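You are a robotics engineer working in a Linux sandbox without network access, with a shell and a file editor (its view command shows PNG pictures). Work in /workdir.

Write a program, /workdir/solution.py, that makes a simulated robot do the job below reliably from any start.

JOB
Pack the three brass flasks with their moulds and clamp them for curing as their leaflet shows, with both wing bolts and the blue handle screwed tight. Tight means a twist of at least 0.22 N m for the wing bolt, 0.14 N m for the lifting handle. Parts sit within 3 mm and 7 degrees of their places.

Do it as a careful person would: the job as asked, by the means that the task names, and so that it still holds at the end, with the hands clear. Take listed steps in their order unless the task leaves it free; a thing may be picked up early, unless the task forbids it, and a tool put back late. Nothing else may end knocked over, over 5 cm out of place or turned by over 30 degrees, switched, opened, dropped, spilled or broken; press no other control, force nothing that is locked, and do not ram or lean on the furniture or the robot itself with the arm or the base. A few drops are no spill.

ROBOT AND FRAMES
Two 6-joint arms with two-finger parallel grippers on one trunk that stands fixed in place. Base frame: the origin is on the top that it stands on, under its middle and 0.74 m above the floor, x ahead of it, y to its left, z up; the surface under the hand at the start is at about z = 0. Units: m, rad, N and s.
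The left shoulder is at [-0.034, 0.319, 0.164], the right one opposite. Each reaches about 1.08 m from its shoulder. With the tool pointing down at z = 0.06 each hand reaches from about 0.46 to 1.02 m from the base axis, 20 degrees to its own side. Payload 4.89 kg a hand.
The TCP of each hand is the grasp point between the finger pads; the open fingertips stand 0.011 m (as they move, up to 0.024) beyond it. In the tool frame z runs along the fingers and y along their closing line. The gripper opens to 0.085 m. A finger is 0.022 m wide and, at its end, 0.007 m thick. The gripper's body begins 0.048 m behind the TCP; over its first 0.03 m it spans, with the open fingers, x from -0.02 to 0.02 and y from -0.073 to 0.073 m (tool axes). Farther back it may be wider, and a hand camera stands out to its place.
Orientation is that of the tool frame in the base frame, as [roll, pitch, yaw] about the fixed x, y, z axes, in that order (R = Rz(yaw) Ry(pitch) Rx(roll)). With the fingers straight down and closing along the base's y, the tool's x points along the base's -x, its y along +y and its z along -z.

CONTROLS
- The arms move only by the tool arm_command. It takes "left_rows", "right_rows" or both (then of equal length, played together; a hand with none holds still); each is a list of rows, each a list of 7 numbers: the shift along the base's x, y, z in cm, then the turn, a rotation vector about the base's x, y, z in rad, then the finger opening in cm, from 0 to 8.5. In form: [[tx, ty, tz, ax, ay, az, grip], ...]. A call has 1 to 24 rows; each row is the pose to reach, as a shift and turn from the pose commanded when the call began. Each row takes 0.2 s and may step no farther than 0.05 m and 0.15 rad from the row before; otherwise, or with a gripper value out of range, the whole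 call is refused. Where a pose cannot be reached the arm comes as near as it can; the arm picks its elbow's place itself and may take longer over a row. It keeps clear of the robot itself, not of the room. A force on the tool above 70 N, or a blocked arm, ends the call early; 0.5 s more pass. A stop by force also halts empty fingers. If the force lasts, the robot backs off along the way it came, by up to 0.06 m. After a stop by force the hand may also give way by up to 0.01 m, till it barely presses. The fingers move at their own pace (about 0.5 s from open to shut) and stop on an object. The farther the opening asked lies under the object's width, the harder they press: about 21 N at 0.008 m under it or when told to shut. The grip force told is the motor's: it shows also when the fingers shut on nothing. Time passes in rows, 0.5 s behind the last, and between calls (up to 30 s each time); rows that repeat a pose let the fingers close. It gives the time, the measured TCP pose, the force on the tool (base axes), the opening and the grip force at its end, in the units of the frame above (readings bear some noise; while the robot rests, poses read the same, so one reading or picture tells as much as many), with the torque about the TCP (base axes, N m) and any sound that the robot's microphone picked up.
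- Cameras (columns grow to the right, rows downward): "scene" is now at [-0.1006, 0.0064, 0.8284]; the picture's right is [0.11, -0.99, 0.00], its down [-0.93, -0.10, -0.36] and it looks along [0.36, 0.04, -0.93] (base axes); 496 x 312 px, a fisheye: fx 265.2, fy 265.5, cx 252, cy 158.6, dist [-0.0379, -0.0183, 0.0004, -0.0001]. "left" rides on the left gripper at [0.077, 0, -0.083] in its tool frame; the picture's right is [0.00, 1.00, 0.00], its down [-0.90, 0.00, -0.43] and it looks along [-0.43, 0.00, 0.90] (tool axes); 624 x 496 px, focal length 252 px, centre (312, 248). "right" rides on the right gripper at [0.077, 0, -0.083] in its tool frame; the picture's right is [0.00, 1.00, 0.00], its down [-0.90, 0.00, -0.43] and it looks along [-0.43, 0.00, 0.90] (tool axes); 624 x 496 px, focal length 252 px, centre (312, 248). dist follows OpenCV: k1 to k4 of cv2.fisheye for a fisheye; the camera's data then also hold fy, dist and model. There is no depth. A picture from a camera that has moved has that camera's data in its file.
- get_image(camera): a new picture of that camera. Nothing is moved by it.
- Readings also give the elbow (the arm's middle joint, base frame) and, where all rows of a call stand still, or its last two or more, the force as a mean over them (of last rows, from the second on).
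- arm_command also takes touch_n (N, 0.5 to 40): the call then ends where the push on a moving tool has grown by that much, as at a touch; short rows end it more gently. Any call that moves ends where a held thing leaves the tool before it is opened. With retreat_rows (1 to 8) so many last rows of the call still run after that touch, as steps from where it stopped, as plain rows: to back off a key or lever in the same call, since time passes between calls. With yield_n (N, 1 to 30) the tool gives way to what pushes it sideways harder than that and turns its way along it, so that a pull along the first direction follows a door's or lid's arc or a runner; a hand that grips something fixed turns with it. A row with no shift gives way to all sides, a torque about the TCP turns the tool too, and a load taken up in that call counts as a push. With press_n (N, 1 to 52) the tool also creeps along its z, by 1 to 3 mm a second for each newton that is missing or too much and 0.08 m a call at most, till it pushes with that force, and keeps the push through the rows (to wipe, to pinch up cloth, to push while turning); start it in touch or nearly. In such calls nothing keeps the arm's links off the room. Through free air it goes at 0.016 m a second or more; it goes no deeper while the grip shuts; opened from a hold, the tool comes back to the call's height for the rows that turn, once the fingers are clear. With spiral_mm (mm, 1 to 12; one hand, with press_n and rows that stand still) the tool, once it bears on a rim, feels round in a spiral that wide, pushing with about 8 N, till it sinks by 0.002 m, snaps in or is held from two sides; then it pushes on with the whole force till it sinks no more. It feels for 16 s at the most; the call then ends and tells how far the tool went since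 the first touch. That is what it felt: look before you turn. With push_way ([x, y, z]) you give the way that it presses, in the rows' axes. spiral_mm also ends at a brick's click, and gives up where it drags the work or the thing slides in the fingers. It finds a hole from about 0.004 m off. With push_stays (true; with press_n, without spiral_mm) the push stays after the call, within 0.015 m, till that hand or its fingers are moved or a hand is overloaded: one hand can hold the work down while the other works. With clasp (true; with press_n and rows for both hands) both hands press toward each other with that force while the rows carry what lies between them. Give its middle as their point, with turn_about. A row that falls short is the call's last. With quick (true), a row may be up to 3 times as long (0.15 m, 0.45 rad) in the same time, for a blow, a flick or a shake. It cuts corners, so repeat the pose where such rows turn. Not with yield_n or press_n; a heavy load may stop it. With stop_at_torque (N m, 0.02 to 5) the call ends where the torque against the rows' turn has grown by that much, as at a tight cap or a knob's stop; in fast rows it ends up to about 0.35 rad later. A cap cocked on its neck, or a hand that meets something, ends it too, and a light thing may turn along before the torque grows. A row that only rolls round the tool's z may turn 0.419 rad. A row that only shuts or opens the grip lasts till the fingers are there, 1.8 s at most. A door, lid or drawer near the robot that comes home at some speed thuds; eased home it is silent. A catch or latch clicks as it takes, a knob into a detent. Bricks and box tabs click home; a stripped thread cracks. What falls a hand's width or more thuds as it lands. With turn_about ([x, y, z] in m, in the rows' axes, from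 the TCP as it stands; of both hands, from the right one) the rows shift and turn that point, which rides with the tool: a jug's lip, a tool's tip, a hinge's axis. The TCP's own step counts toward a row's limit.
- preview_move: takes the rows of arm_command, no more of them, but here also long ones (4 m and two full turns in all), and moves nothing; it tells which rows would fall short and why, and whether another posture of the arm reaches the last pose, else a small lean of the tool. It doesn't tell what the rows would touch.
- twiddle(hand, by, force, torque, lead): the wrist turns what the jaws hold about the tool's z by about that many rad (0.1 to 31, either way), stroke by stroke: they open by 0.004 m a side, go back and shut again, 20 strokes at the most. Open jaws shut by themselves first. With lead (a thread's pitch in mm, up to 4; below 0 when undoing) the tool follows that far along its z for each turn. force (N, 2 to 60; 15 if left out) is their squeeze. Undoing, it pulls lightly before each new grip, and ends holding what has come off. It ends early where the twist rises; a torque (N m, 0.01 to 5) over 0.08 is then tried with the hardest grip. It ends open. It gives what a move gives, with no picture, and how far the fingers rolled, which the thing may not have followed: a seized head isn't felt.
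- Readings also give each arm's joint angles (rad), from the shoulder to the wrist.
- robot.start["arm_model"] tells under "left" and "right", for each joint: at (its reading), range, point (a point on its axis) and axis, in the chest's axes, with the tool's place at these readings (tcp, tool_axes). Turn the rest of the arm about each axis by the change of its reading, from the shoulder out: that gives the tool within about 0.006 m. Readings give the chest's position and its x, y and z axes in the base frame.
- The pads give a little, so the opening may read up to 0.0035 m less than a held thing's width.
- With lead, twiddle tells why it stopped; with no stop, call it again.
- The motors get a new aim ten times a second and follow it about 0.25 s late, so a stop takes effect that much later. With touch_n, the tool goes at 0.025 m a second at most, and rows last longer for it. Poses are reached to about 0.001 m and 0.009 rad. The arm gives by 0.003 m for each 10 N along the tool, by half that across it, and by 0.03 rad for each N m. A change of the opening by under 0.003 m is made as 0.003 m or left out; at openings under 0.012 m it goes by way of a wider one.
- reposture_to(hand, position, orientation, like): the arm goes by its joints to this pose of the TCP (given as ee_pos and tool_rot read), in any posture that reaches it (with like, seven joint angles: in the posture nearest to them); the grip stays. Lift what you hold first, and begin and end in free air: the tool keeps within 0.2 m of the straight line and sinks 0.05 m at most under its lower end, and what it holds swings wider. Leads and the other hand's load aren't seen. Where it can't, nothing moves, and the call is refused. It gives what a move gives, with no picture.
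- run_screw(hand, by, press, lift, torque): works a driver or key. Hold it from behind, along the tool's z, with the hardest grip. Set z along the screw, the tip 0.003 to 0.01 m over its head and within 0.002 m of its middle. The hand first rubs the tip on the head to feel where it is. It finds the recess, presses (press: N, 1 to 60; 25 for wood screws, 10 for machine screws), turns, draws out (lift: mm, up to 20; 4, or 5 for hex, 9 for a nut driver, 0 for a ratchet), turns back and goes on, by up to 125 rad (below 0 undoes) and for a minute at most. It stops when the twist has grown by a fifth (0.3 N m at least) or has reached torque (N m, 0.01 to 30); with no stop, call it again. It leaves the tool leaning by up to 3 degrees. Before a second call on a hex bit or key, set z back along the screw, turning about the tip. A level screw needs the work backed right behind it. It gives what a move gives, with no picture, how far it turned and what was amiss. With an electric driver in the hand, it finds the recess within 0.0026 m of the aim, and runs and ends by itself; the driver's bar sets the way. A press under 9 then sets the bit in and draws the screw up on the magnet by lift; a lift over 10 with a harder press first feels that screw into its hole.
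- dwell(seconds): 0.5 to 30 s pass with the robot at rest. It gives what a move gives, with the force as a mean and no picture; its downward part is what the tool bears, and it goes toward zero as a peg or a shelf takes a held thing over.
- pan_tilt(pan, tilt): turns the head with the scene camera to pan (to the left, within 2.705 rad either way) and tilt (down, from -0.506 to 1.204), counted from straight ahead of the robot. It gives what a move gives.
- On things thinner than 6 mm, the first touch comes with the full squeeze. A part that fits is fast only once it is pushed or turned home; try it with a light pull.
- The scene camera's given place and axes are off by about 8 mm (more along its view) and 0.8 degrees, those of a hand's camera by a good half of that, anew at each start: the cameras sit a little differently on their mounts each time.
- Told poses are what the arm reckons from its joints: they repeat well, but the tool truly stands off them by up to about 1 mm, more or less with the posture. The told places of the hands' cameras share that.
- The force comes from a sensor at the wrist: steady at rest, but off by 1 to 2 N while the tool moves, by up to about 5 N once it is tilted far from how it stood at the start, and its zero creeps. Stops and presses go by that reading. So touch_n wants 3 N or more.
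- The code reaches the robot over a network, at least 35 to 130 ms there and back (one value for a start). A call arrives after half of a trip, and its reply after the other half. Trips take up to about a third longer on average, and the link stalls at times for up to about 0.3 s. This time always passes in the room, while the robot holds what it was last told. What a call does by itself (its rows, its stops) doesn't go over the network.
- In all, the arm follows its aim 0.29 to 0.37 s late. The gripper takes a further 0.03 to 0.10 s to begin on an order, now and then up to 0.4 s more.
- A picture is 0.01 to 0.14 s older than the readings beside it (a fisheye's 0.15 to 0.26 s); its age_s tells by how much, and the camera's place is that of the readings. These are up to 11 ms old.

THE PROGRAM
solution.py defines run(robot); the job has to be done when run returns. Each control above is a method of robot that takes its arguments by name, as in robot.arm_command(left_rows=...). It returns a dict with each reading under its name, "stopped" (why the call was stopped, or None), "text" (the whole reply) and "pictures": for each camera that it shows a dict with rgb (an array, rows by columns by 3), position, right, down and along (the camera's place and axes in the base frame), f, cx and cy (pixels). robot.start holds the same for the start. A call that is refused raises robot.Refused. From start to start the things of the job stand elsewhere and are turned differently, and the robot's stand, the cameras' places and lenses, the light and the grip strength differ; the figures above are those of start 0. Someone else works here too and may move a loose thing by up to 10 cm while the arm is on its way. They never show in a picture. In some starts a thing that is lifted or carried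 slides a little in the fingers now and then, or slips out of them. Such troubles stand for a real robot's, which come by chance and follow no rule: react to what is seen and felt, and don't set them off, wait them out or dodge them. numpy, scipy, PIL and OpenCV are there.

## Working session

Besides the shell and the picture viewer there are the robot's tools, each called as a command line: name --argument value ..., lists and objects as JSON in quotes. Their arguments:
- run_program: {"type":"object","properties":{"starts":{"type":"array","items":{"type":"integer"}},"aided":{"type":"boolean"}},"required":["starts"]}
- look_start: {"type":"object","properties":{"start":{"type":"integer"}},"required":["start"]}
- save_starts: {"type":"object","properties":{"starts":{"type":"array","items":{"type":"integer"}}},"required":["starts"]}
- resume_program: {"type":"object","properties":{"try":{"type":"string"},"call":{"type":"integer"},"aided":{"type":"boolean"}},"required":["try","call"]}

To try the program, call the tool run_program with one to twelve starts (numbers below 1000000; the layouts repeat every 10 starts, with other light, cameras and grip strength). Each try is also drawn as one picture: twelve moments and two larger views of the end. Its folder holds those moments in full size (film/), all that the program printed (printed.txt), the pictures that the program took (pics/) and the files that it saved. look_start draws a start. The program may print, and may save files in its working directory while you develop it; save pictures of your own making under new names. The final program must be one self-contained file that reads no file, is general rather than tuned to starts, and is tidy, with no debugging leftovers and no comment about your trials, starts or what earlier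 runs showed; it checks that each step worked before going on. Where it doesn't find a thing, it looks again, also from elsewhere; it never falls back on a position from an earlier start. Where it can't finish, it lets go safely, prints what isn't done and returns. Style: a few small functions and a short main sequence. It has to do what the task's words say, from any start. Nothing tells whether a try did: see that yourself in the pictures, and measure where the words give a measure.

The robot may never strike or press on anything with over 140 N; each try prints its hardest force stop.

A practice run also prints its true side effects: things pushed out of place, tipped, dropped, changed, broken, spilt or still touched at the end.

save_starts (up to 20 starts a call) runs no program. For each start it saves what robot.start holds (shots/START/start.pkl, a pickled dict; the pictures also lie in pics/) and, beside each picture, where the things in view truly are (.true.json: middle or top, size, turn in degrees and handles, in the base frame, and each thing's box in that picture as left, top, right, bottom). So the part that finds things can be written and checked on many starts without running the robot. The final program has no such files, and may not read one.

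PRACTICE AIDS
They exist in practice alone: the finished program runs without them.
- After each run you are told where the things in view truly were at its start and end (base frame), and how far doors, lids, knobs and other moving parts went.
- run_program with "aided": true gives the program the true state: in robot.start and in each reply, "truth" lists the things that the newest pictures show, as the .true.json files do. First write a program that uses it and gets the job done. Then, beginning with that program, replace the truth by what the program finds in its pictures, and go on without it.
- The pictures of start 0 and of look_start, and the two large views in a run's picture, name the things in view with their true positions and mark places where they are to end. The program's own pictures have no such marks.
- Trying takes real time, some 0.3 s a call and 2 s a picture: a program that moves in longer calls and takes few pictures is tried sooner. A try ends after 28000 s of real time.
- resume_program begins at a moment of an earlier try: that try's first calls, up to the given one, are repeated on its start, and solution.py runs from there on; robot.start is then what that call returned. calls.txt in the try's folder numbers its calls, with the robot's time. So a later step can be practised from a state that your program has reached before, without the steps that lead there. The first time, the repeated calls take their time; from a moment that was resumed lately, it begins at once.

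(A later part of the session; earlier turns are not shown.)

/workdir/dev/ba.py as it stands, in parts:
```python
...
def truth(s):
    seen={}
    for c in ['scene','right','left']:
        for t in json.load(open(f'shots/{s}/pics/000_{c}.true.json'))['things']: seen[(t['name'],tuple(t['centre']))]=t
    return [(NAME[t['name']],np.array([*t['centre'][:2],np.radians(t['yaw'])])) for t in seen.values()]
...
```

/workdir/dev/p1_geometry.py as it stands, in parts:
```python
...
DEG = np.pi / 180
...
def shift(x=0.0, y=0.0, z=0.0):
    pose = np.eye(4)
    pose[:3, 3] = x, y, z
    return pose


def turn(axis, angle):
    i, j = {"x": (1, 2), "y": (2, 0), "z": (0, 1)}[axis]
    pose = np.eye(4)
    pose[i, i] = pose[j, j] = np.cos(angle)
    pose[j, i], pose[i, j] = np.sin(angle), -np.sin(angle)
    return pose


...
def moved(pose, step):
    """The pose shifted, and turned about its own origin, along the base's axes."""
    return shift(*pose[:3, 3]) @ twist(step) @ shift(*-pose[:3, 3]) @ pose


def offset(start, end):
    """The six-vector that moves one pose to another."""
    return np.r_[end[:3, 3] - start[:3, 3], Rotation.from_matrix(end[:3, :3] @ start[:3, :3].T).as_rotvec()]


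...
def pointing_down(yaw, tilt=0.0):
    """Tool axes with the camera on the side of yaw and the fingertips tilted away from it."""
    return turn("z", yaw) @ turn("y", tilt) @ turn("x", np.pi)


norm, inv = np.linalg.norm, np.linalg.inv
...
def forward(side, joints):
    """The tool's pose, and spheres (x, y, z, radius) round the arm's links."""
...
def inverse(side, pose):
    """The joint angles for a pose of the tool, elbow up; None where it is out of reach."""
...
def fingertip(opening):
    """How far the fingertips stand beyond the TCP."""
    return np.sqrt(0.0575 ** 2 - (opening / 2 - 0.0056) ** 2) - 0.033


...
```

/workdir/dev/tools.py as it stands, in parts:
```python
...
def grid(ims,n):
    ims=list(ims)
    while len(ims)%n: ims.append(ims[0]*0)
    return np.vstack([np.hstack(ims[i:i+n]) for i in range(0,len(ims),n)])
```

```bash
cd /workdir; cat dev/e4.py; echo ------; cat dev/vis.py
```

```text
import pickle
from scipy.spatial.transform import Rotation as Ro
np.set_printoptions(precision=4,suppress=True,linewidth=200)
class A:
    def __init__(s,robot,side): s.r,s.side=robot,side; s.last=robot.start; s.g=0.085; s.cmd=s.meas()
    def meas(s):
        T=shift(*s.last[s.side+'_ee_pos']); T[:3,:3]=Ro.from_euler('xyz',s.last[s.side+'_tool_rot']).as_matrix(); return T
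    def follow(s,poses,**kw):
        while poses:
            ch,poses=poses[:24],poses[24:]
            rows=[[*map(float,offset(s.cmd,p)*[100,100,100,1,1,1]),s.g*100] for p in ch]
            s.last=s.r.arm_command(**{s.side+'_rows':rows},**kw); s.cmd=ch[-1]
            e=offset(s.cmd,s.meas())
            if norm(e[:3])>0.003 or s.last['stopped']: print('SHORT',e,s.last['stopped'],s.last['text'][-300:]); s.cmd=s.meas(); return
    def joints(s,*qs):
        out=[]; q0=inverse(s.side,s.cmd)
        for q in qs:
            for n in range(1,200):
                P=[forward(s.side,a)[0] for a in np.linspace(q0,q,n+1)]
                if all(norm(offset(a,b)[:3])<0.045 and norm(offset(a,b)[3:])<0.13 for a,b in zip(P,P[1:])): break
            out+=P[1:]; q0=q
        s.follow(out)
def survey_poses():
    return [shift(x,y,z)@pointing_down(a*DEG,t*DEG) for x,y,z,a,t in [(.3,.12,.3,90,0),(.3,-.08,.3,90,0),(.3,-.27,.3,90,0),(.3,-.41,.28,90,20),(.3,-.26,.28,170,0),(.3,.0,.28,180,0)]]
def run(robot):
    log=[('start',robot.start)]
    R=A(robot,'right'); L=A(robot,'left')
    L.joints(inverse('left',survey_poses()[0]))
    R.joints(np.array([0,0,.5,.5,np.pi/2,0]),np.array([1.35,0,.4,.4,np.pi/2,1.35]))
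    def pic(tag):
        r=robot.get_image(camera='left'); log.append((tag,dict(r,last=dict(L.last),cmd=L.cmd)))
        return r
    for P in survey_poses():
        L.joints(inverse('left',P)); pic('survey')
    th=[t for _,r in log for t in (r['truth']['things'] if isinstance(r['truth'],dict) else r['truth']) if t['name']=='flask clamp base'][0]
    c=np.array([*th['centre'][:2],0.01])
    for yaw,t in [(180,0),(180,25),(90,25),(90,-20),(20,15),(-60,0)]:
        R0=pointing_down(yaw*DEG,t*DEG); P=shift(*(c-R0[:3,:3]@(np.array([.077,0,-.083])+0.25*unit(np.array([-.3,0,.95])))))@R0
        q=inverse('left',P)
        if q is None: print('unreach',yaw,t); continue
        L.joints(q); pic('calib')
    if SWEEP and abs(c[0]-0.289)<0.001:
        P=shift(.29,-.15,.2)@pointing_down(90*DEG); L.joints(inverse('left',P))
        for k in range(24):
            L.follow([shift(k*0.00025,0,0)@P]); r=pic('sweep'); print('sweep',k,(r['pictures']['left']['position']-apply(L.cmd,np.array([.077,0,-.083])))*1000,offset(L.cmd,L.meas())*1000,L.last['left_joint angles'])
    L.joints(inverse('left',survey_poses()[1]))
    pickle.dump(log,open('log.pkl','wb'))
SWEEP=True
------
import numpy as np, cv2
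from scipy.spatial.transform import Rotation as Ro
UP=np.array([0,0,1.])
def unit(v): return v/np.maximum(np.linalg.norm(v,axis=-1,keepdims=True),1e-12)
def rounded(a,b,r,x=0,n=4):
    t=np.concatenate([np.linspace(k,k+1,n+1) for k in range(4)])*np.pi/2
    c=np.repeat([[1,1],[-1,1],[-1,-1],[1,-1]],n+1,0)*[a-r,b-r]
    return c+r*np.c_[np.cos(t),np.sin(t)]+[x,0]
def circle(r,x=0,n=20):
    t=np.arange(n)*2*np.pi/n; return np.c_[x+r*np.cos(t),r*np.sin(t)]
def octagon(a,b,c,d):
    return np.array([(a,-d),(a,d),(c,b),(-c,b),(-a,d),(-a,-d),(-c,-b),(c,-b)])
def at(o,z): return np.c_[o,np.full(len(o),z)]
class Shape:
    def __init__(s): s.rows=[]; s.planes=[]; s.tags=[]
    def edges(s,a,b,n1,n2,smooth,tag,counts=None):
        for p,q,u,v in zip(a,b,np.broadcast_to(n1,a.shape),np.broadcast_to(n2,a.shape)):
            k=max(1,int(round(np.linalg.norm(q-p)/0.0025))) if not hasattr(s,'ks') else s.ks.pop(0)
            s.kk=getattr(s,'kk',[])+[k]
            for t in (np.arange(k)+.5)/k: s.rows.append(np.r_[p+t*(q-p),unit(q-p),u,v,smooth]); s.tags.append(tag)
    def solid(s,A,B,tag,which='abs'):
        up=unit(B.mean(0)-A.mean(0)); n=unit(np.cross(np.roll(A,-1,0)-A,B-A))
        n*=np.sign(((A-A.mean(0))*n).sum())
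        if 'a' in which: s.edges(A,np.roll(A,-1,0),n,-up,0,tag+'.bot')
        if 'b' in which: s.edges(B,np.roll(B,-1,0),n,up,0,tag+'.top')
        if 's' in which: s.edges(A,B,n,np.roll(n,1,0),1,tag+'.side')
        N=np.vstack([n,-up,up]); s.planes.append((N,(N*np.vstack([A,A[0],B[0]])).sum(1))); return s
    def prism(s,o,z0,z1,tag,which='abs'): return s.solid(at(o,z0),at(o,z1),tag,which)
    def rim(s,o,z,tag):
        A=at(o,z); s.edges(A,np.roll(A,-1,0),UP,UP,0,tag); return s
    def done(s):
        r=np.array(s.rows); s.P,s.T,s.n1,s.n2,s.smooth=r[:,:3],r[:,3:6],r[:,6:9],r[:,9:12],r[:,12]>0; s.tags=np.array(s.tags); return s
def blocked(planes,P,C,eps=0.0003):
    out=np.zeros(len(P),bool)
    for N,d in planes:
        a=P@N.T-d+eps; b=N@C-d+eps
        with np.errstate(divide='ignore',invalid='ignore'): t=a/(a-b)
        lo=np.where(a>0,np.where(b>0,2,t),0).max(1); hi=np.where(b>0,np.where(a>0,-1,t),1).min(1)
        out|=lo<hi
    return out
def features(rgb):
    a=np.log(cv2.GaussianBlur(rgb.astype('f4'),(0,0),0.6)+12)
    return np.dstack([a.mean(2),(a[...,0]-a[...,2])*1.2,(a[...,0]+a[...,2]-2*a[...,1])*0.6])
class View:
    def __init__(s,p,hand):
        s.rgb=p['rgb']; s.F=features(s.rgb); s.hand=hand; s.f=p['f']; s.c=np.array([p['cx'],p['cy']])
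        s.p0=np.array(p['position']); s.R0=Ro.from_matrix(np.c_[p['right'],p['down'],p['along']]).as_matrix(); s.set(np.zeros(7)); s.f0=s.f
    def set(s,d):
        s.p=s.p0+s.R0@d[:3]; s.R=s.R0@Ro.from_rotvec(d[3:6]).as_matrix(); s.k=1+d[6]
    def project(s,P):
        q=(P-s.p)@s.R; return s.c+s.k*s.f*q[...,:2]/np.maximum(q[...,2:],1e-3)
def visible(sh,R,t,v,others=()):
    C=(v.p-t)@R; e=C-sh.P; f1=(e*sh.n1).sum(1)>0; f2=(e*sh.n2).sum(1)>0
    ok=np.where(sh.smooth,f1^f2,f1|f2); i=np.flatnonzero(ok); i=i[~blocked(sh.planes,sh.P[i],C)]
    P=sh.P[i]@R.T+t; uv=v.project(P)
    keep=(uv>4).all(1)&(uv[:,0]<620)&(uv[:,1]<490)&~((uv[:,1]>288)&((np.abs(uv[:,0]-312)>85)|(uv[:,1]>400)))
    for s2,R2,t2 in others: keep&=~blocked(s2.planes,(P-t2)@R2,(v.p-t2)@R2,-0.001)
    return i[keep]
def match(v,P,T,reach):
    uv=v.project(P); tg=unit(v.project(P+T*1e-3)-uv); n=tg[:,::-1]*[1,-1]
    s=np.arange(-reach-1,reach+1.01,0.5)
    g=(uv[:,None,None]+s[None,:,None,None]*n[:,None,None]+np.array([-1.5,0,1.5])[None,None,:,None]*tg[:,None,None]).astype('f4')
    a=cv2.remap(v.F,g.reshape(len(P),-1,2),None,cv2.INTER_CUBIC,borderMode=cv2.BORDER_REPLICATE).reshape(len(P),len(s),3,3).mean(2)
    d=np.linalg.norm(a[:,2:]-a[:,:-2],axis=2); s=s[1:-1]
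    pk=(d[:,1:-1]>=d[:,:-2])&(d[:,1:-1]>d[:,2:])
    k=np.argmax(pk*np.sqrt(d[:,1:-1])*np.exp(-0.5*(s[1:-1]/reach/0.8)**2),1)+1; r=np.arange(len(P))
    l,m,h=d[r,k-1],d[r,k],d[r,k+1]; off=s[k]+0.25*np.clip((l-h)/np.minimum(l-2*m+h,-1e-6),-1,1)
    return uv+off[:,None]*n,n,m*pk[r,k-1],off
```

```bash
cd /workdir; cat dev/ba.py; echo ------; cat dev/tools.py; echo -----; cat dev/ba2.py
```

```text
import sys; sys.path.insert(0,'/workdir')
from dev.tools import *
from dev.vis import *
from dev.xlib import Rz
from scipy.optimize import least_squares
G=dict(a=46,b=24,c=27,d=8.5,lz0=3,lz=21,ca=31.5,cb=21,cr=11,pin=39,uz=18,ua=31.5,ub=21,ur=11,hr=3,dz0=4,dz=12,pa=24,pb=15,pr=5,
 ma=29,mb=19,mr=10,mz=19,qa=75,qb=19,qr=12,qz0=3,qz=15,col=60,colr=6,colz=20,qh=4,ba=74,bb=36,br=10,bz=12,post=60,postr=8.5,postz=62,cone=6.5,ka=24,kb=15,kr=5,sr=10.3,sz=25.5,si=6.5)
def build(G,ks=None):
    g={k:v/1000 for k,v in G.items()}; S={}
    class n: pass
    n.__dict__
    def new(k):
        S[k]=Shape()
        if ks: S[k].ks=list(ks[k])
        return S[k]
    o=octagon(g['a'],g['b'],g['c'],g['d'])
    s=new('lower').prism(o,g['lz0'],g['lz'],'o').rim(rounded(g['ca'],g['cb'],g['cr']),g['lz'],'cav')
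    for k in(-1,1): s.prism(circle(.0025,k*g['pin'],12),g['lz'],.028,'pin','s')
    s=new('upper').prism(o,0,g['uz'],'o').rim(rounded(g['ua'],g['ub'],g['ur']),g['uz'],'cav')
    for k in(-1,1): s.rim(circle(g['hr'],k*g['pin'],12),g['uz'],'hole')
    new('lid').prism(o,g['dz0'],g['dz'],'o').rim(rounded(g['pa'],g['pb'],g['pr']),g['dz'],'cav')
    new('mould').prism(rounded(g['ma'],g['mb'],g['mr']),0,g['mz'],'o')
    s=new('plate').prism(rounded(g['qa'],g['qb'],g['qr']),g['qz0'],g['qz'],'o').rim(circle(g['qh'],0,12),g['qz'],'hole')
    for k in(-1,1): s.prism(circle(g['colr'],k*g['col'],16),g['qz'],g['colz'],'col')
    s=new('base').prism(rounded(g['ba'],g['bb'],g['br']),0,g['bz'],'o').rim(rounded(g['ka'],g['kb'],g['kr']),g['bz'],'cav')
    for k in(-1,1): s.prism(circle(g['postr'],k*g['post']),g['bz'],g['postz'],'post').rim(circle(g['cone'],k*g['post']),g['postz'],'cone')
    new('spring').prism(circle(g['sr']),0.001,g['sz'],'o').rim(circle(g['si']),g['sz'],'in')
    for s in S.values(): s.done()
    return S
NAME={'flask clamp base':'base','lower flask half':'lower','upper flask half':'upper','flask lid':'lid','bridge mould':'mould','pressure plate':'plate','clamp spring':'spring'}
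def truth(s):
    seen={}
    for c in ['scene','right','left']:
        for t in json.load(open(f'shots/{s}/pics/000_{c}.true.json'))['things']: seen[(t['name'],tuple(t['centre']))]=t
    return [(NAME[t['name']],np.array([*t['centre'][:2],np.radians(t['yaw'])])) for t in seen.values()]
if __name__=='__main__':
    L=pickle.load(open('runs/004_start0/log.pkl','rb'))
    V=[View(r['pictures']['left'],'left') for t,r in L if 'left' in r['pictures']]
    O=truth(0); X=np.array([o[1] for o in O]); keys=list(G); S=build(G); ks={k:s.kk for k,s in S.items()}
    cal=np.zeros(7); per=np.zeros((len(V),7)); gv=np.array([G[k] for k in keys],float); g0=gv.copy()
    for it,reach in enumerate([10,10,8,8,6,6,4,4,3,3,2.5,2.5,2,2,2,2]):
        S=build(dict(zip(keys,gv)),ks)
        dS=[build(dict(zip(keys,gv+0.1*e)),ks) for e in np.eye(len(keys))] if it in(0,8) else dS
        if it in(0,8): dP={k:np.stack([(d[k].P-S[k].P)/0.1 for d in dS],-1) for k in S}
        n=7+3*len(O)+len(keys)+6*len(V); H=np.zeros((n,n)); b=np.zeros(n); res=[]; tg={}
        for j,v in enumerate(V):
            v.set(cal+per[j])
            for i,(k,_) in enumerate(O):
                R,t=Rz(X[i,2]),np.r_[X[i,:2],0]
                if np.linalg.norm(t-v.p)>(0.5 if it<6 else 0.27) or (t-v.p)@v.R[:,2]<0.05: continue
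                oth=[(S[O[m][0]],Rz(X[m,2]),np.r_[X[m,:2],0]) for m in range(len(O)) if m!=i and np.linalg.norm(X[m,:2]-X[i,:2])<0.16]
                ix=visible(S[k],R,t,v,oth)
                if len(ix)<10: continue
                P=S[k].P[ix]@R.T+t; m,nn,st,off=match(v,P,S[k].T[ix]@R.T,reach)
                q=(P-v.p)@v.R; f=v.f*v.k
                gc=np.c_[nn*f/q[:,2:],-(nn*q[:,:2]).sum(1)*f/q[:,2]**2]; g=gc@v.R.T
                J=np.zeros((len(ix),n)); J[:,:3]=-gc; J[:,3:6]=-np.cross(q,gc); J[:,6]=(nn*q[:,:2]).sum(1)*v.f/q[:,2]
                J[:,7+3*i:10+3*i]=np.c_[g[:,:2],np.cross(P-t,g)[:,2]]
                o=7+3*len(O); J[:,o:o+len(keys)]=np.einsum('ni,nik->nk',g@R,dP[k][ix]); o+=len(keys); J[:,o+6*j:o+6*j+6]=J[:,:6]
                w=st**2/(st**2+0.05**2)/(1+(off/(reach*0.3))**2)
                H+=J.T@(J*w[:,None]); b+=J.T@(w*off); res.append(off[st>0.04])
                for tt in set(S[k].tags[ix]): mm=S[k].tags[ix]==tt; tg.setdefault(k+':'+tt,[]).append(np.c_[off[mm],st[mm]])
        pr=np.r_[[1/0.01**2]*3,[1/0.02**2]*3,1/0.01**2 if it>5 else 1e12,np.tile([1/.003**2,1/.003**2,1/.03**2],len(O)),np.full(len(keys),1/1.0**2 if it>3 else 1e6),np.tile([1/.0002**2]*3+[1/.0005**2]*3,len(V))*(10 if it>5 else 1e4)]
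        cur=np.r_[cal,(X-np.array([o[1] for o in O])).ravel(),gv-g0,per[:,:6].ravel()]
        d=np.linalg.solve(H+np.diag(pr),b-pr*cur)
        cal+=d[:7]; X+=d[7:7+3*len(O)].reshape(-1,3); gv+=d[7+3*len(O):][:len(keys)]; per[:,:6]+=d[7+3*len(O)+len(keys):].reshape(-1,6)
        res=np.concatenate(res); print(it,reach,len(res),np.median(np.abs(res)),cal*1000)
    print({k:round(float(v),1) for k,v in zip(keys,gv)})
    for (k,x0),x in zip(O,X): print(k,(x-x0)*[1000,1000,57.3],end='; ')
    print('per',per.std(0)*1000)
    for k,a in sorted(tg.items()): a=np.vstack(a); print(k,len(a),'|off| %.2f str %.2f'%(np.median(np.abs(a[:,0])),np.median(a[:,1])),end='; ')
    pickle.dump((cal,per,X,dict(zip(keys,gv))),open('tmp/ba.pkl','wb'))
    out=[]
    for j in [3,5,6,8,15,20,26,28,23,25,31,33]:
        v=V[j]; v.set(cal+per[j]); im=cv2.resize(gain(v.rgb[...,::-1],120),None,fx=2,fy=2,interpolation=cv2.INTER_CUBIC)
        for i,(k,_) in enumerate(O):
            R,t=Rz(X[i,2]),np.r_[X[i,:2],0]
            if (t-v.p)@v.R[:,2]<0.05: continue
            for u in v.project(S[k].P[visible(S[k],R,t,v)]@R.T+t): im[int(round(u[1]*2+.5)),int(round(u[0]*2+.5))]=(255,0,255); im[int(round(u[1]*2+.5)),int(round(u[0]*2+.5))-1]=(255,0,255)
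        out.append(im[240:640,324:924])
    cv2.imwrite('tmp/a.png',grid(out,3))
------
import numpy as np,cv2,pickle,glob,json
np.set_printoptions(precision=4,suppress=True,linewidth=200)
def proj(p,P):
    d=P-p['position']; x,y,z=d@p['right'],d@p['down'],d@p['along']
    if p.get('model')=='fisheye':
        r=np.hypot(x,y); th=np.arctan2(r,z); k=p['dist']
        td=th*(1+k[0]*th**2+k[1]*th**4+k[2]*th**6+k[3]*th**8)
        return p['cx']+p['f']*td*x/r,p['cy']+p['fy']*td*y/r,z
    return p['cx']+p['f']*x/z,p['cy']+p['f']*y/z,z
def top(p,z=0,xr=(0.8,0.0),yr=(0.3,-0.8),res=0.002):
    xs=np.arange(xr[0],xr[1],-res); ys=np.arange(yr[0],yr[1],-res)
    P=np.stack(np.broadcast_arrays(xs[:,None],ys[None,:],z),-1)
    u,v,w=proj(p,P); u[w<0.01]=-5
    return cv2.remap(p['rgb'][...,::-1].copy(),u.astype('f4'),v.astype('f4'),cv2.INTER_LINEAR)
def gain(i,t=130):
    m=np.median(i[i.sum(-1)>0]); return np.clip(i*(t/m),0,255).astype(np.uint8)
def grid(ims,n):
    ims=list(ims)
    while len(ims)%n: ims.append(ims[0]*0)
    return np.vstack([np.hstack(ims[i:i+n]) for i in range(0,len(ims),n)])
-----
from ba import *
cal,per,X,G=pickle.load(open('tmp/ba.pkl','rb')); S=build(G); O=truth(0)
L=pickle.load(open('runs/004_start0/log.pkl','rb'))
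VR=[View(r['pictures']['right'],'right') for t,r in L if 'right' in r['pictures']]
VL=[View(L[i][1]['pictures']['left'],'left') for i in (41,42)]
for v in VL: v.set(cal)
c=np.zeros(7); sh=np.zeros(3)
for reach in [10,10,8,8,6,6,4,4,3,3,2,2,2]:
    H=np.diag([1e4]*3+[2500]*3+[1e6]*3); b=-H@np.r_[c[:6],sh]
    for v in VR:
        v.set(c)
        for i,(k,_) in enumerate(O):
            R,t=Rz(X[i,2]),np.r_[X[i,:2],0]+sh
            if np.linalg.norm(t-v.p)>0.45 or (t-v.p)@v.R[:,2]<0.05: continue
            ix=visible(S[k],R,t,v)
            if len(ix)<10: continue
            P=S[k].P[ix]@R.T+t; m,nn,st,off=match(v,P,S[k].T[ix]@R.T,reach); q=(P-v.p)@v.R; f=v.f
            gc=np.c_[nn*f/q[:,2:],-(nn*q[:,:2]).sum(1)*f/q[:,2]**2]; J=np.c_[-gc,-np.cross(q,gc),gc@v.R.T]
            w=st**2/(st**2+0.05**2)/(1+(off/(reach*0.3))**2); H=H+J.T@(J*w[:,None]); b=b+J.T@(w*off)
    d=np.linalg.solve(H,b); c[:6]+=d[:6]; sh+=d[6:]
print(c*1000,sh*1000)
for v in VR: v.set(c); v.p=v.p-sh
pickle.dump((VR,VL),open('tmp/rackviews.pkl','wb'))
def tri(obs):
    A=np.zeros((3,3)); b=np.zeros(3)
    for v,(u,w) in obs:
        d=unit(v.R@np.r_[(np.array([623-u,495-w])-v.c)/v.f,1]); M=np.eye(3)-np.outer(d,d); A+=M; b+=M@v.p
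    return np.linalg.solve(A,b)
h=tri([(VR[0],(355,297)),(VR[1],(346,283)),(VR[2],(321,305)),(VR[4],(335,263)),(VL[1],(330,306))]); print('handle top',h)
a=tri([(VR[0],(299,319)),(VR[1],(284,339)),(VR[2],(268,359)),(VR[4],(301,319)),(VL[1],(290,389))]); print('hole a',a)
b=tri([(VR[0],(403,336)),(VR[1],(398,323)),(VR[2],(369,317)),(VR[4],(359,248)),(VL[1],(358,327))]); print('hole b',b,np.linalg.norm(a-b),np.degrees(np.arctan2(*(b-a)[1::-1])))
ex=unit((b-a)*[1,1,0]); ey=np.cross(UP,ex)
def rect(v,o,e1,e2,r1,r2,res=0.00025):
    s=np.arange(*r1,res); t=np.arange(r2[1],r2[0],-res); P=o+s[None,:,None]*e1+t[:,None,None]*e2
    im=cv2.remap(gain(v.rgb[...,::-1],120),v.project(P).astype('f4'),None,cv2.INTER_CUBIC); im=np.clip((im.astype(float)-110)*2+120,0,255).astype('u1')
    for z in np.arange(np.ceil(r2[0]*100),r2[1]*100): y=int(round((r2[1]-z/100)/res)); cv2.line(im,(0,y),(12,y),(0,0,255)); cv2.putText(im,'%d'%(z*10),(14,y+4),0,0.4,(0,0,255))
    for z in np.arange(np.ceil(r1[0]*100),r1[1]*100): x=int(round((z/100-r1[0])/res)); cv2.line(im,(x,0),(x,10),(0,0,255))
    return im
m=(a+b)/2*[1,1,0]
cv2.imwrite('tmp/a.png',np.hstack([rect(VL[1],a*[1,1,0],ey,UP,(-.035,.035),(0,.19)),rect(VL[1],b*[1,1,0],ey,UP,(-.035,.035),(0,.19)),rect(VL[1],m,ey,UP,(-.035,.035),(0,.19)),rect(VR[1],m,ex,UP,(-.095,.095),(0,.19))]))
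```

```bash
cd /workdir; cat > dev/v1.py <<'E'
import sys; sys.path.insert(0,'/workdir')
from dev.tools import *
s=int(sys.argv[1])
L=pickle.load(open(f'runs/006_start{s}/log.pkl','rb'))
ims=[r['pictures']['left']['rgb'][...,::-1] for t,r in L if t=='survey']
cv2.imwrite('tmp/a.png',grid(ims,3))
E
python dev/v1.py 3
```

```text
(no output)
```

View /workdir/tmp/a.png

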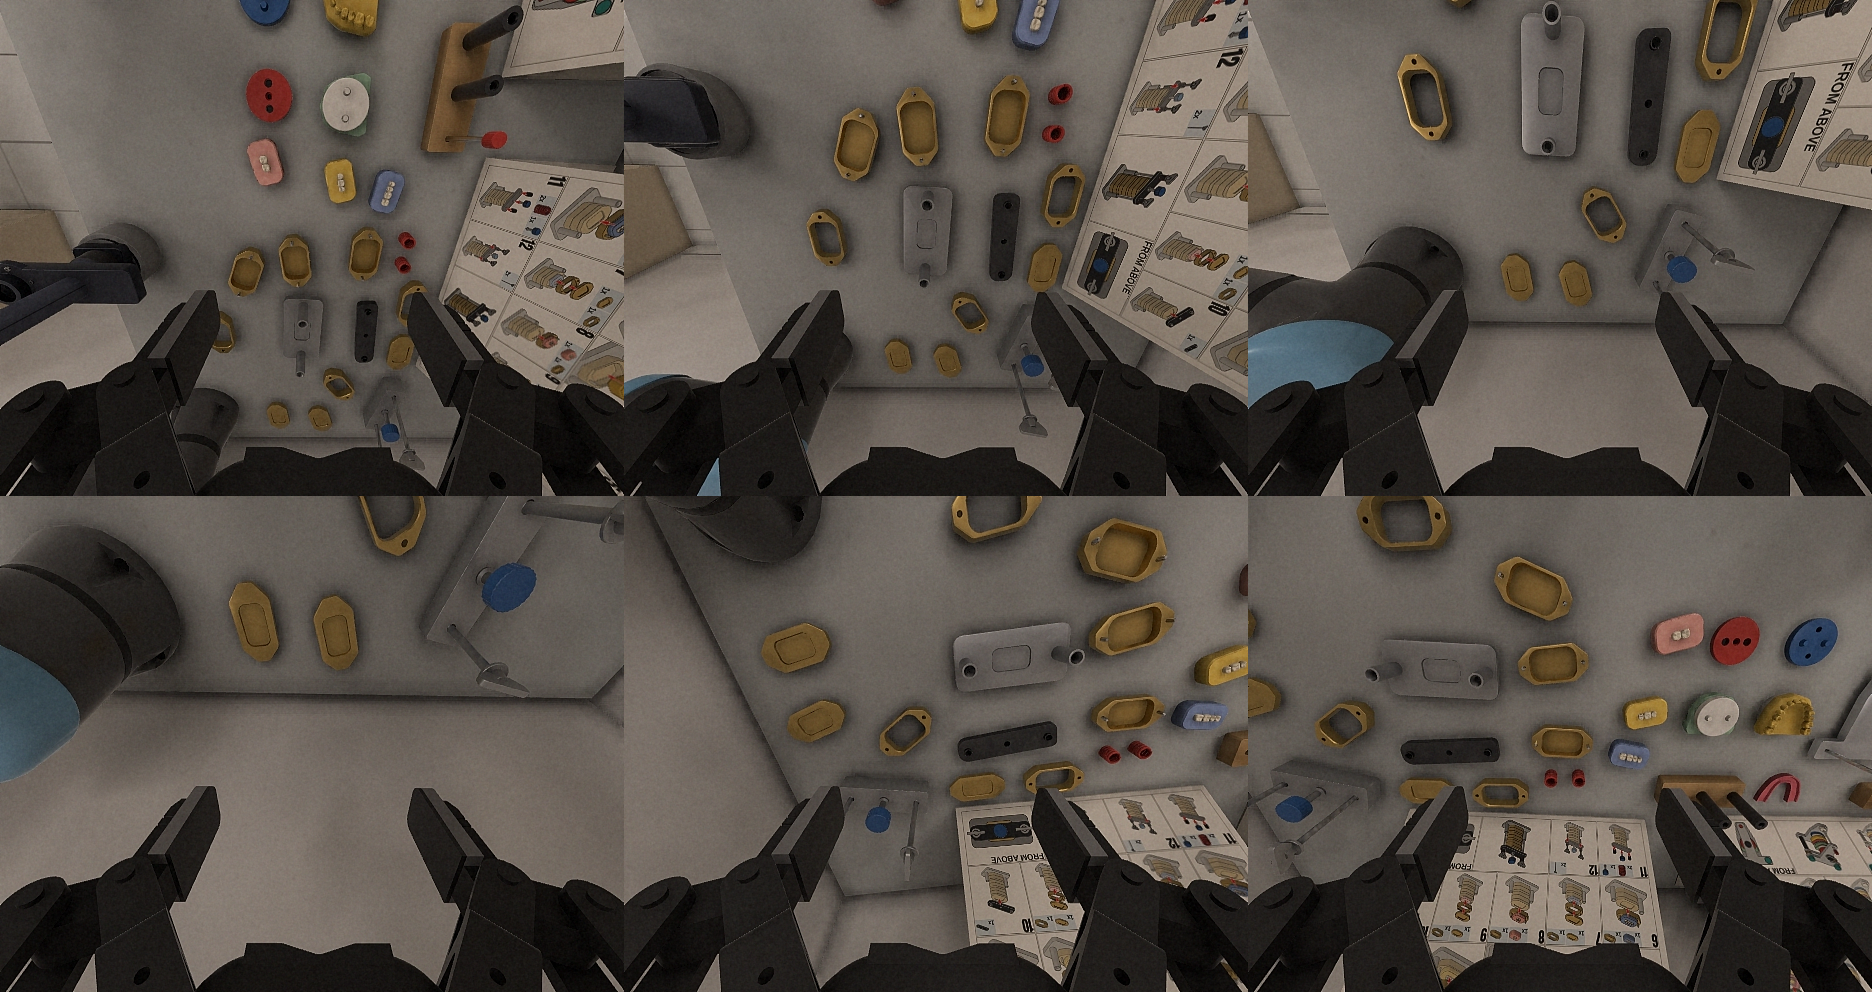

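View /workdir/start0/pics/000_scene.png

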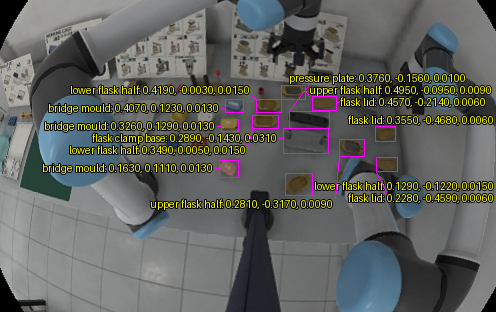

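```bash
cd /workdir; cat > dev/q1.py <<'E'
import sys; sys.path.insert(0,'/workdir'); sys.path.insert(0,'/workdir/dev')
from ba import *
cal,per,X,G=pickle.load(open('tmp/ba.pkl','rb')); O=truth(0)
for (k,x0),x in zip(O,X): print(k,x0[:2],x[:2],np.degrees(x[2]).round(1))
print(json.load(open('shots/0/pics/000_scene.true.json'))['things'][0])
E
python dev/q1.py; cat runs/006_start0/calls.txt | head -20; ls runs/006_start0 runs/006_start0/film
```

```text
base [ 0.289 -0.143] [ 0.2888 -0.1431] -95.0
lower [ 0.129 -0.122] [ 0.1283 -0.1225] -56.0
mould [0.326 0.129] [0.3263 0.1284] -80.7
upper [ 0.178 -0.299] [ 0.178  -0.2993] -56.1
lid [ 0.228 -0.459] [ 0.2277 -0.4603] -80.6
lower [0.349 0.005] [0.3485 0.0049] -83.4
mould [0.407 0.123] [0.4069 0.1223] -103.7
upper [ 0.281 -0.317] [ 0.2805 -0.3179] -99.5
lid [ 0.355 -0.468] [ 0.355 -0.468] -68.0
lower [ 0.419 -0.003] [ 0.4188 -0.0035] -90.0
mould [0.163 0.111] [0.1623 0.1109] -114.7
upper [ 0.495 -0.095] [ 0.4944 -0.0951] -83.1
lid [ 0.457 -0.214] [ 0.4566 -0.215 ] -79.2
plate [ 0.376 -0.156] [ 0.3761 -0.1566] -96.0
spring [0.478 0.027] [0.4777 0.0267] -67.6
spring [0.479 0.126] [0.4792 0.1259] -75.0
{'name': 'flask clamp base', 'centre': [0.289, -0.143, 0.031], 'size': [0.148, 0.072, 0.062], 'yaw': -95.0, 'tilt': 0, 'foot_top_z': [0.0, 0.062], 'box': [283, 128, 328, 153]}
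1 3.4 s arm_command
2 8.7 s arm_command
3 9.7 s arm_command
4 9.8 s get_image
5 11.5 s arm_command
6 11.6 s get_image
7 13.3 s arm_command
8 13.4 s get_image
9 15.0 s arm_command
10 15.1 s get_image
11 18.2 s arm_command
12 18.3 s get_image
13 20.4 s arm_command
14 20.6 s get_image
15 22.4 s arm_command
16 22.5 s get_image
17 24.0 s arm_command
18 24.1 s get_image
19 27.7 s arm_command
20 27.8 s get_image
runs/006_start0:
calls.txt
film
film.png
log.pkl
pics
printed.txt
solution.py

runs/006_start0/film:
00_0s.png
01_9s.png
02_15s.png
03_20s.png
04_28s.png
05_33s.png
06_39s.png
07_44s.png
08_49s.png
09_54s.png
10_60s.png
11_62s.png
```

```bash
cd /workdir; cat > dev/e5.py <<'E'
import pickle
from scipy.spatial.transform import Rotation as Ro
np.set_printoptions(precision=4,suppress=True,linewidth=200)
class A:
    def __init__(s,robot,side,g=0.085): s.r,s.side=robot,side; s.last=robot.start; s.g=g; s.cmd=s.meas()
    def meas(s):
        T=shift(*s.last[s.side+'_ee_pos']); T[:3,:3]=Ro.from_euler('xyz',s.last[s.side+'_tool_rot']).as_matrix(); return T
    def follow(s,poses,**kw):
        while poses:
            ch,poses=poses[:24],poses[24:]
            rows=[[*map(float,offset(s.cmd,p)*[100,100,100,1,1,1]),s.g*100] for p in ch]
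            s.last=s.r.arm_command(**{s.side+'_rows':rows},**kw); s.cmd=ch[-1]
            e=offset(s.cmd,s.meas())
            if norm(e[:3])>0.003 or s.last['stopped']:
                if not kw: print('SHORT',e,s.last['stopped'],s.last['text'][-300:])
                s.cmd=s.meas(); return
    def line(s,P,step=0.04,**kw):
        d=offset(s.cmd,P); n=int(max(norm(d[:3])/step,norm(d[3:])/0.13))+1
        s.follow([moved(s.cmd,d*k/n) for k in range(1,n+1)],**kw)
    def grip(s,g): s.g=g; s.follow([s.cmd])
    def joints(s,*qs):
        out=[]; q0=inverse(s.side,s.cmd)
        for q in qs:
            for n in range(1,200):
                P=[forward(s.side,a)[0] for a in np.linspace(q0,q,n+1)]
                if all(norm(offset(a,b)[:3])<0.045 and norm(offset(a,b)[3:])<0.13 for a,b in zip(P,P[1:])): break
            out+=P[1:]; q0=q
        s.follow(out)
    def tell(s,tag):
        l=s.last; print('%-8s'%tag,np.array(l[s.side+'_ee_pos']),'F',np.round(l[s.side+'_force'],1),'w %.4f g %.1f'%(l[s.side+'_grip_width'],l[s.side+'_grasp_force']),l['stopped'],l.get('sound'))
def P2(x,y,a,z=0): return shift(x,y,z)@turn('z',a*DEG)
BASE=P2(.2888,-.1431,-95)
log=[]
def pic(L,tag):
    r=L.r.get_image(camera='left'); log.append((tag,dict(r,last=dict(L.last),cmd=L.cmd))); return r
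def tr(r,name,near):
    T=r['truth']['things'] if isinstance(r['truth'],dict) else r['truth']
    for t in T:
        if name in t['name'] and norm(np.array(t['centre'][:2])-near[:2,3])<0.02: print('    truth',t['name'],t['centre'],t['yaw'],t['tilt'],t['foot_top_z'])
def pp(L,name,src,width,tipz,dst,tilt=0,safe=0.1,flip=180):
    G=turn('z',flip*DEG)@shift(z=tipz+fingertip(width)*np.cos(tilt*DEG)+0.011*np.sin(tilt*DEG))@pointing_down(0,tilt*DEG)
    P=src@G; L.g=min(width+0.009,0.085)
    hi=lambda P,z: shift(z=z+G[2,3]-P[2,3])@P
    L.line(hi(L.cmd,safe)); L.line(hi(P,safe)); L.line(shift(z=0.06)@P); pic(L,'above '+name)
    L.line(shift(z=0.025)@P); L.line(P,touch_n=8); L.tell('down'); L.grip(width-0.008); L.tell('grip')
    L.line(hi(P,safe)); L.tell('lifted'); Q=dst@G
    L.line(hi(Q,safe)); L.line(shift(z=0.035)@Q); r=pic(L,'hover '+name); L.tell('hover')
    L.line(shift(z=0.018)@Q); L.line(shift(z=-0.006)@Q,touch_n=8); L.tell('touch'); print('    dz',(L.meas()[2,3]-Q[2,3])*1000); r=pic(L,'seat '+name)
    L.grip(width+0.009); L.line(shift(z=0.05)@L.cmd); r=pic(L,'after '+name); tr(r,name,dst); tr(r,'base',dst)
def run(robot):
    R=A(robot,'right'); L=A(robot,'left')
    L.joints(inverse('left',shift(.3,.12,.3)@pointing_down(90*DEG)))
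    R.joints(np.array([0,0,.5,.5,np.pi/2,0]),np.array([1.35,0,.4,.4,np.pi/2,1.35]))
    lowers=[P2(.3485,.0049,-83.4),P2(.4188,-.0035,-90),P2(.1283,-.1225,-56)]
    moulds=[P2(.3263,.1284,-80.7),P2(.4069,.1223,-103.7),P2(.1623,.1109,-114.7)]
    uppers=[P2(.2805,-.3179,-99.5),P2(.178,-.2993,-56.1),P2(.4944,-.0951,-83.1)]
    lids=[(P2(.4566,-.215,-79.2),0),(P2(.2277,-.4603,-80.6),15),(P2(.355,-.468,-68),20)]
    try:
        for k in range(3):
            z=0.011+0.041*k; safe=max(0.09,z+0.07)
            print('== lower',k); pp(L,'lower',lowers[k],.048,.005,shift(z=z)@BASE,safe=safe)
            print('== mould',k); pp(L,'mould',moulds[k],.0386,.013,shift(z=z+.006)@BASE,safe=safe)
            print('== upper',k); pp(L,'upper',uppers[k],.048,.003,shift(z=z+.018)@BASE,safe=safe)
            print('== lid',k); pp(L,'lid',lids[k][0],.048,.004,shift(z=z+.032)@BASE,tilt=lids[k][1],safe=safe)
    finally: pickle.dump(log,open('log.pkl','wb'))
E
cat dev/p1_geometry.py dev/e5.py > solution.py
```

```text
(no output)
```

run_program --starts '[0]' --aided true

```text
start 0: the program ran to its end; ended at 234 s after 206 calls; force stops 0; side effects: none; picture: runs/007_start0/film.png
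truly, at the start (base frame, m): flask clamp base middle [0.289, -0.143, 0.031], turned -95.0 degrees; lower flask half middle [0.129, -0.122, 0.015], turned -56.0 degrees; bridge mould middle [0.326, 0.129, 0.013], turned -81.0 degrees; upper flask half middle [0.178, -0.299, 0.009], turned -56.0 degrees; flask lid middle [0.228, -0.459, 0.006], turned -81.0 degrees; lower flask half middle [0.349, 0.005, 0.015], turned -83.0 degrees; bridge mould middle [0.407, 0.123, 0.013], turned -104.0 degrees; upper flask half middle [0.281, -0.317, 0.009], turned -99.0 degrees; flask lid middle [0.355, -0.468, 0.006], turned -68.0 degrees; lower flask half middle [0.419, -0.003, 0.015], turned -90.0 degrees; bridge mould middle [0.163, 0.111, 0.013], turned -114.0 degrees; upper flask half middle [0.495, -0.095, 0.009], turned -83.0 degrees; flask lid middle [0.457, -0.214, 0.006], turned -79.0 degrees; pressure plate middle [0.376, -0.156, 0.01], turned -96.0 degrees; clamp spring middle [0.478, 0.027, 0.013], turned -68.0 degrees; clamp spring middle [0.479, 0.126, 0.013], turned -75.0 degrees
truly, at the end (base frame, m): flask clamp base middle [0.289, -0.143, 0.031], turned -95.0 degrees; lower flask half middle [0.289, -0.143, 0.112], turned -95.0 degrees; upper flask half middle [0.289, -0.142, 0.082], turned -95.0 degrees; flask lid middle [0.288, -0.143, 0.094], turned -95.0 degrees; lower flask half middle [0.288, -0.142, 0.026], turned -95.0 degrees; upper flask half middle [0.289, -0.142, 0.039], turned -95.0 degrees; flask lid middle [0.288, -0.144, 0.137], turned -95.0 degrees; lower flask half middle [0.289, -0.143, 0.069], turned -95.0 degrees; upper flask half middle [0.288, -0.143, 0.125], turned -95.0 degrees; flask lid middle [0.288, -0.143, 0.051], turned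 -95.0 degrees; pressure plate middle [0.376, -0.156, 0.01], turned -96.0 degrees; wing bolt middle [0.475, -0.32, 0.081], turned -11.0 degrees; wing bolt middle [0.455, -0.422, 0.081], turned -11.0 degrees; lifting handle middle [0.467, -0.371, 0.056], turned -101.0 degrees; bolt rack middle [0.467, -0.371, 0.017], turned -101.0 degrees; flask clamp leaflet middle [0.636, -0.059, 0.133], turned -90.0 degrees
 [0.1617 0.1113 0.036 ] F [-0.3 -0.5  0.7] w 0.0384 g 20.6 None None
lifted   [0.1613 0.1113 0.1987] F [-0.1 -0.5 -1.1] w 0.0384 g 20.5 None None
hover    [ 0.2881 -0.1426  0.1698] F [-0.5 -0.3 -0.5] w 0.0384 g 20.5 None None
touch    [ 0.2885 -0.1432  0.14  ] F [-0.9  0.3  1.4] w 0.0384 g 20.8 stopped in row 1 (left hand): the force on the tool changed by as much as was asked; the commanded pose now lies on the row's line, as far along as the tool got None
    dz 5.155931380315781
    truth bridge mould [0.289, -0.143, 0.031] -95.0 0 [0.018, 0.044]
    truth bridge mould [0.288, -0.142, 0.074] -95.0 0 [0.061, 0.088]
    truth bridge mould [0.288, -0.142, 0.117] -95.0 0 [0.104, 0.13]
    truth flask clamp base [0.289, -0.143, 0.031] -95.0 0 [0.0, 0.062]
== upper 2
down     [ 0.4938 -0.0946  0.0245] F [-0.2 -0.3  0. ] w 0.0576 g 0.1 None None
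grip     [ 0.4937 -0.0945  0.0248] F [-1.  -0.1  0.7] w 0.0480 g 20.1 None None
lifted   [ 0.4942 -0.0948  0.188 ] F [-0.1 -0.5 -3. ] w 0.0480 g 20.4 None None
hover    [ 0.2884 -0.1427  0.1701] F [ 0.  -0.2 -1.7] w 0.0480 g 20.4 None None
touch    [ 0.2887 -0.143   0.1408] F [-0.2 -0.6 -1.1] w 0.0480 g 20.5 stopped in row 1 (left hand): the force on the tool changed by as much as was asked; the commanded pose now lies on the row's line, as far along as the tool got None
    dz 5.323491301295752
    truth upper flask half [0.289, -0.142, 0.082] -95.0 0 [0.073, 0.091]
    truth upper flask half [0.289, -0.142, 0.039] -95.0 0 [0.03, 0.048]
    truth upper flask half [0.288, -0.143, 0.125] -95.0 0 [0.116, 0.134]
    truth flask clamp base [0.289, -0.143, 0.031] -95.0 0 [0.0, 0.062]
== lid 2
down     [ 0.3551 -0.4678  0.0276] F [-0.8 -0.4  1.6] w 0.0576 g 0.2 None None
grip     [ 0.355  -0.4677  0.0276] F [-0.3 -0.8  1.3] w 0.0480 g 20.8 None None
lifted   [ 0.3551 -0.4673  0.191 ] F [-0.5 -0.6 -1.9] w 0.0480 g 20.8 None None
hover    [ 0.2884 -0.143   0.1876] F [-0.5 -0.3 -1.1] w 0.0480 g 20.5 None None
touch    [ 0.2887 -0.1429  0.1584] F [-0.1 -0.5 -0.6] w 0.0480 g 20.8 stopped in row 1 (left hand): the force on the tool changed by as much as was asked; the commanded pose now lies on the row's line, as far along as the tool got None
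    dz 5.456461679000907
    truth flask lid [0.288, -0.143, 0.094] -95.0 0 [0.088, 0.1]
    truth flask lid [0.288, -0.144, 0.137] -95.0 0 [0.131, 0.143]
    truth flask lid [0.288, -0.143, 0.051] -95.0 0 [0.045, 0.057]
    truth flask clamp base [0.289, -0.143, 0.031] -95.0 0 [0.0, 0.062]
```

```bash
cd /workdir; grep -v "truth\|hover" runs/007_start0/printed.txt | cut -c1-90 | grep -v "^down" | head -48
```

```text
== lower 0
grip     [0.3485 0.0048 0.0263] F [0.3 0.5 0.4] w 0.0480 g 20.7 None None
lifted   [0.3481 0.0053 0.1166] F [ 0.6 -0.1 -2.9] w 0.0480 g 20.4 None None
touch    [ 0.2886 -0.143   0.0379] F [-0.3 -0.2 -2.1] w 0.0480 g 20.5 stopped in row 1 (le
    dz 0.4234913012957503
== mould 0
grip     [0.3265 0.1283 0.0362] F [-0.2 -0.3  0.2] w 0.0384 g 20.1 None None
lifted   [0.3261 0.1287 0.1261] F [-0.1 -0.3 -0.5] w 0.0384 g 21.2 None None
touch    [ 0.2889 -0.1436  0.0541] F [-0.2  0.3  0.8] w 0.0384 g 21.1 stopped in row 1 (le
    dz 1.2559313803157806
== upper 0
grip     [ 0.2802 -0.3177  0.0248] F [-0.6  1.2  0.8] w 0.0480 g 20.7 None None
lifted   [ 0.2801 -0.3169  0.1145] F [-0.1 -0.4 -2.5] w 0.0480 g 20.4 None None
touch    [ 0.289  -0.1429  0.0546] F [ 0.  -0.6 -2. ] w 0.0480 g 20.2 stopped in row 1 (le
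    dz 1.1234913012957495
== lid 0
grip     [ 0.4569 -0.2148  0.0257] F [-0.9  0.5  0.3] w 0.0480 g 20.7 None None
lifted   [ 0.4565 -0.2143  0.1156] F [-0.1 -0.2 -3.2] w 0.0480 g 20.7 None None
touch    [ 0.2884 -0.1433  0.0705] F [-0.3 -0.2 -1.9] w 0.0480 g 20.7 stopped in row 1 (le
    dz 2.0234913012957407
== lower 1
grip     [ 0.4189 -0.003   0.0263] F [-0.4 -0.3  0.8] w 0.0480 g 21.1 None None
lifted   [ 0.4188 -0.0029  0.1486] F [ 0.5 -0.3 -3. ] w 0.0480 g 20.7 None None
touch    [ 0.289  -0.143   0.0811] F [-0.2 -0.2 -1.8] w 0.0480 g 20.4 stopped in row 1 (le
    dz 2.623491301295744
== mould 1
grip     [0.4071 0.1223 0.036 ] F [0.  0.2 0.5] w 0.0384 g 20.7 None None
lifted   [0.4065 0.1227 0.1582] F [ 0.2 -0.1 -0.8] w 0.0384 g 20.3 None None
touch    [ 0.2886 -0.143   0.0969] F [ 0.1 -1.   1.2] w 0.0384 g 20.0 stopped in row 1 (le
    dz 3.055931380315777
== upper 1
grip     [ 0.1783 -0.2991  0.0244] F [ 0.  -0.5  0.4] w 0.0480 g 20.9 None None
lifted   [ 0.1783 -0.2987  0.1465] F [ 0.3 -0.2 -2.2] w 0.0480 g 20.7 None None
touch    [ 0.2893 -0.1428  0.0973] F [-0.2 -0.6 -1.7] w 0.0480 g 20.8 stopped in row 1 (le
    dz 2.8234913012957357
== lid 1
grip     [ 0.2279 -0.4601  0.0282] F [-1.2  0.5  2. ] w 0.0480 g 20.8 None None
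lifted   [ 0.2278 -0.4604  0.1494] F [-0.4 -1.2 -2.7] w 0.0480 g 21.2 None None
touch    [ 0.2885 -0.1435  0.1159] F [-0.4 -1.  -1. ] w 0.0480 g 21.1 stopped in row 1 (le
    dz 4.308276093272001
== lower 2
grip     [ 0.1283 -0.1219  0.0263] F [-0.1 -1.   0.7] w 0.0480 g 20.6 None None
lifted   [ 0.1282 -0.1219  0.1896] F [ 0.  -0.5 -2.6] w 0.0480 g 20.8 None None
touch    [ 0.2893 -0.143   0.1241] F [-0.2  0.  -1.9] w 0.0480 g 20.6 stopped in row 1 (le
    dz 4.623491301295745
== mould 2
grip     [0.1617 0.1113 0.036 ] F [-0.3 -0.5  0.7] w 0.0384 g 20.6 None None
lifted   [0.1613 0.1113 0.1987] F [-0.1 -0.5 -1.1] w 0.0384 g 20.5 None None
```

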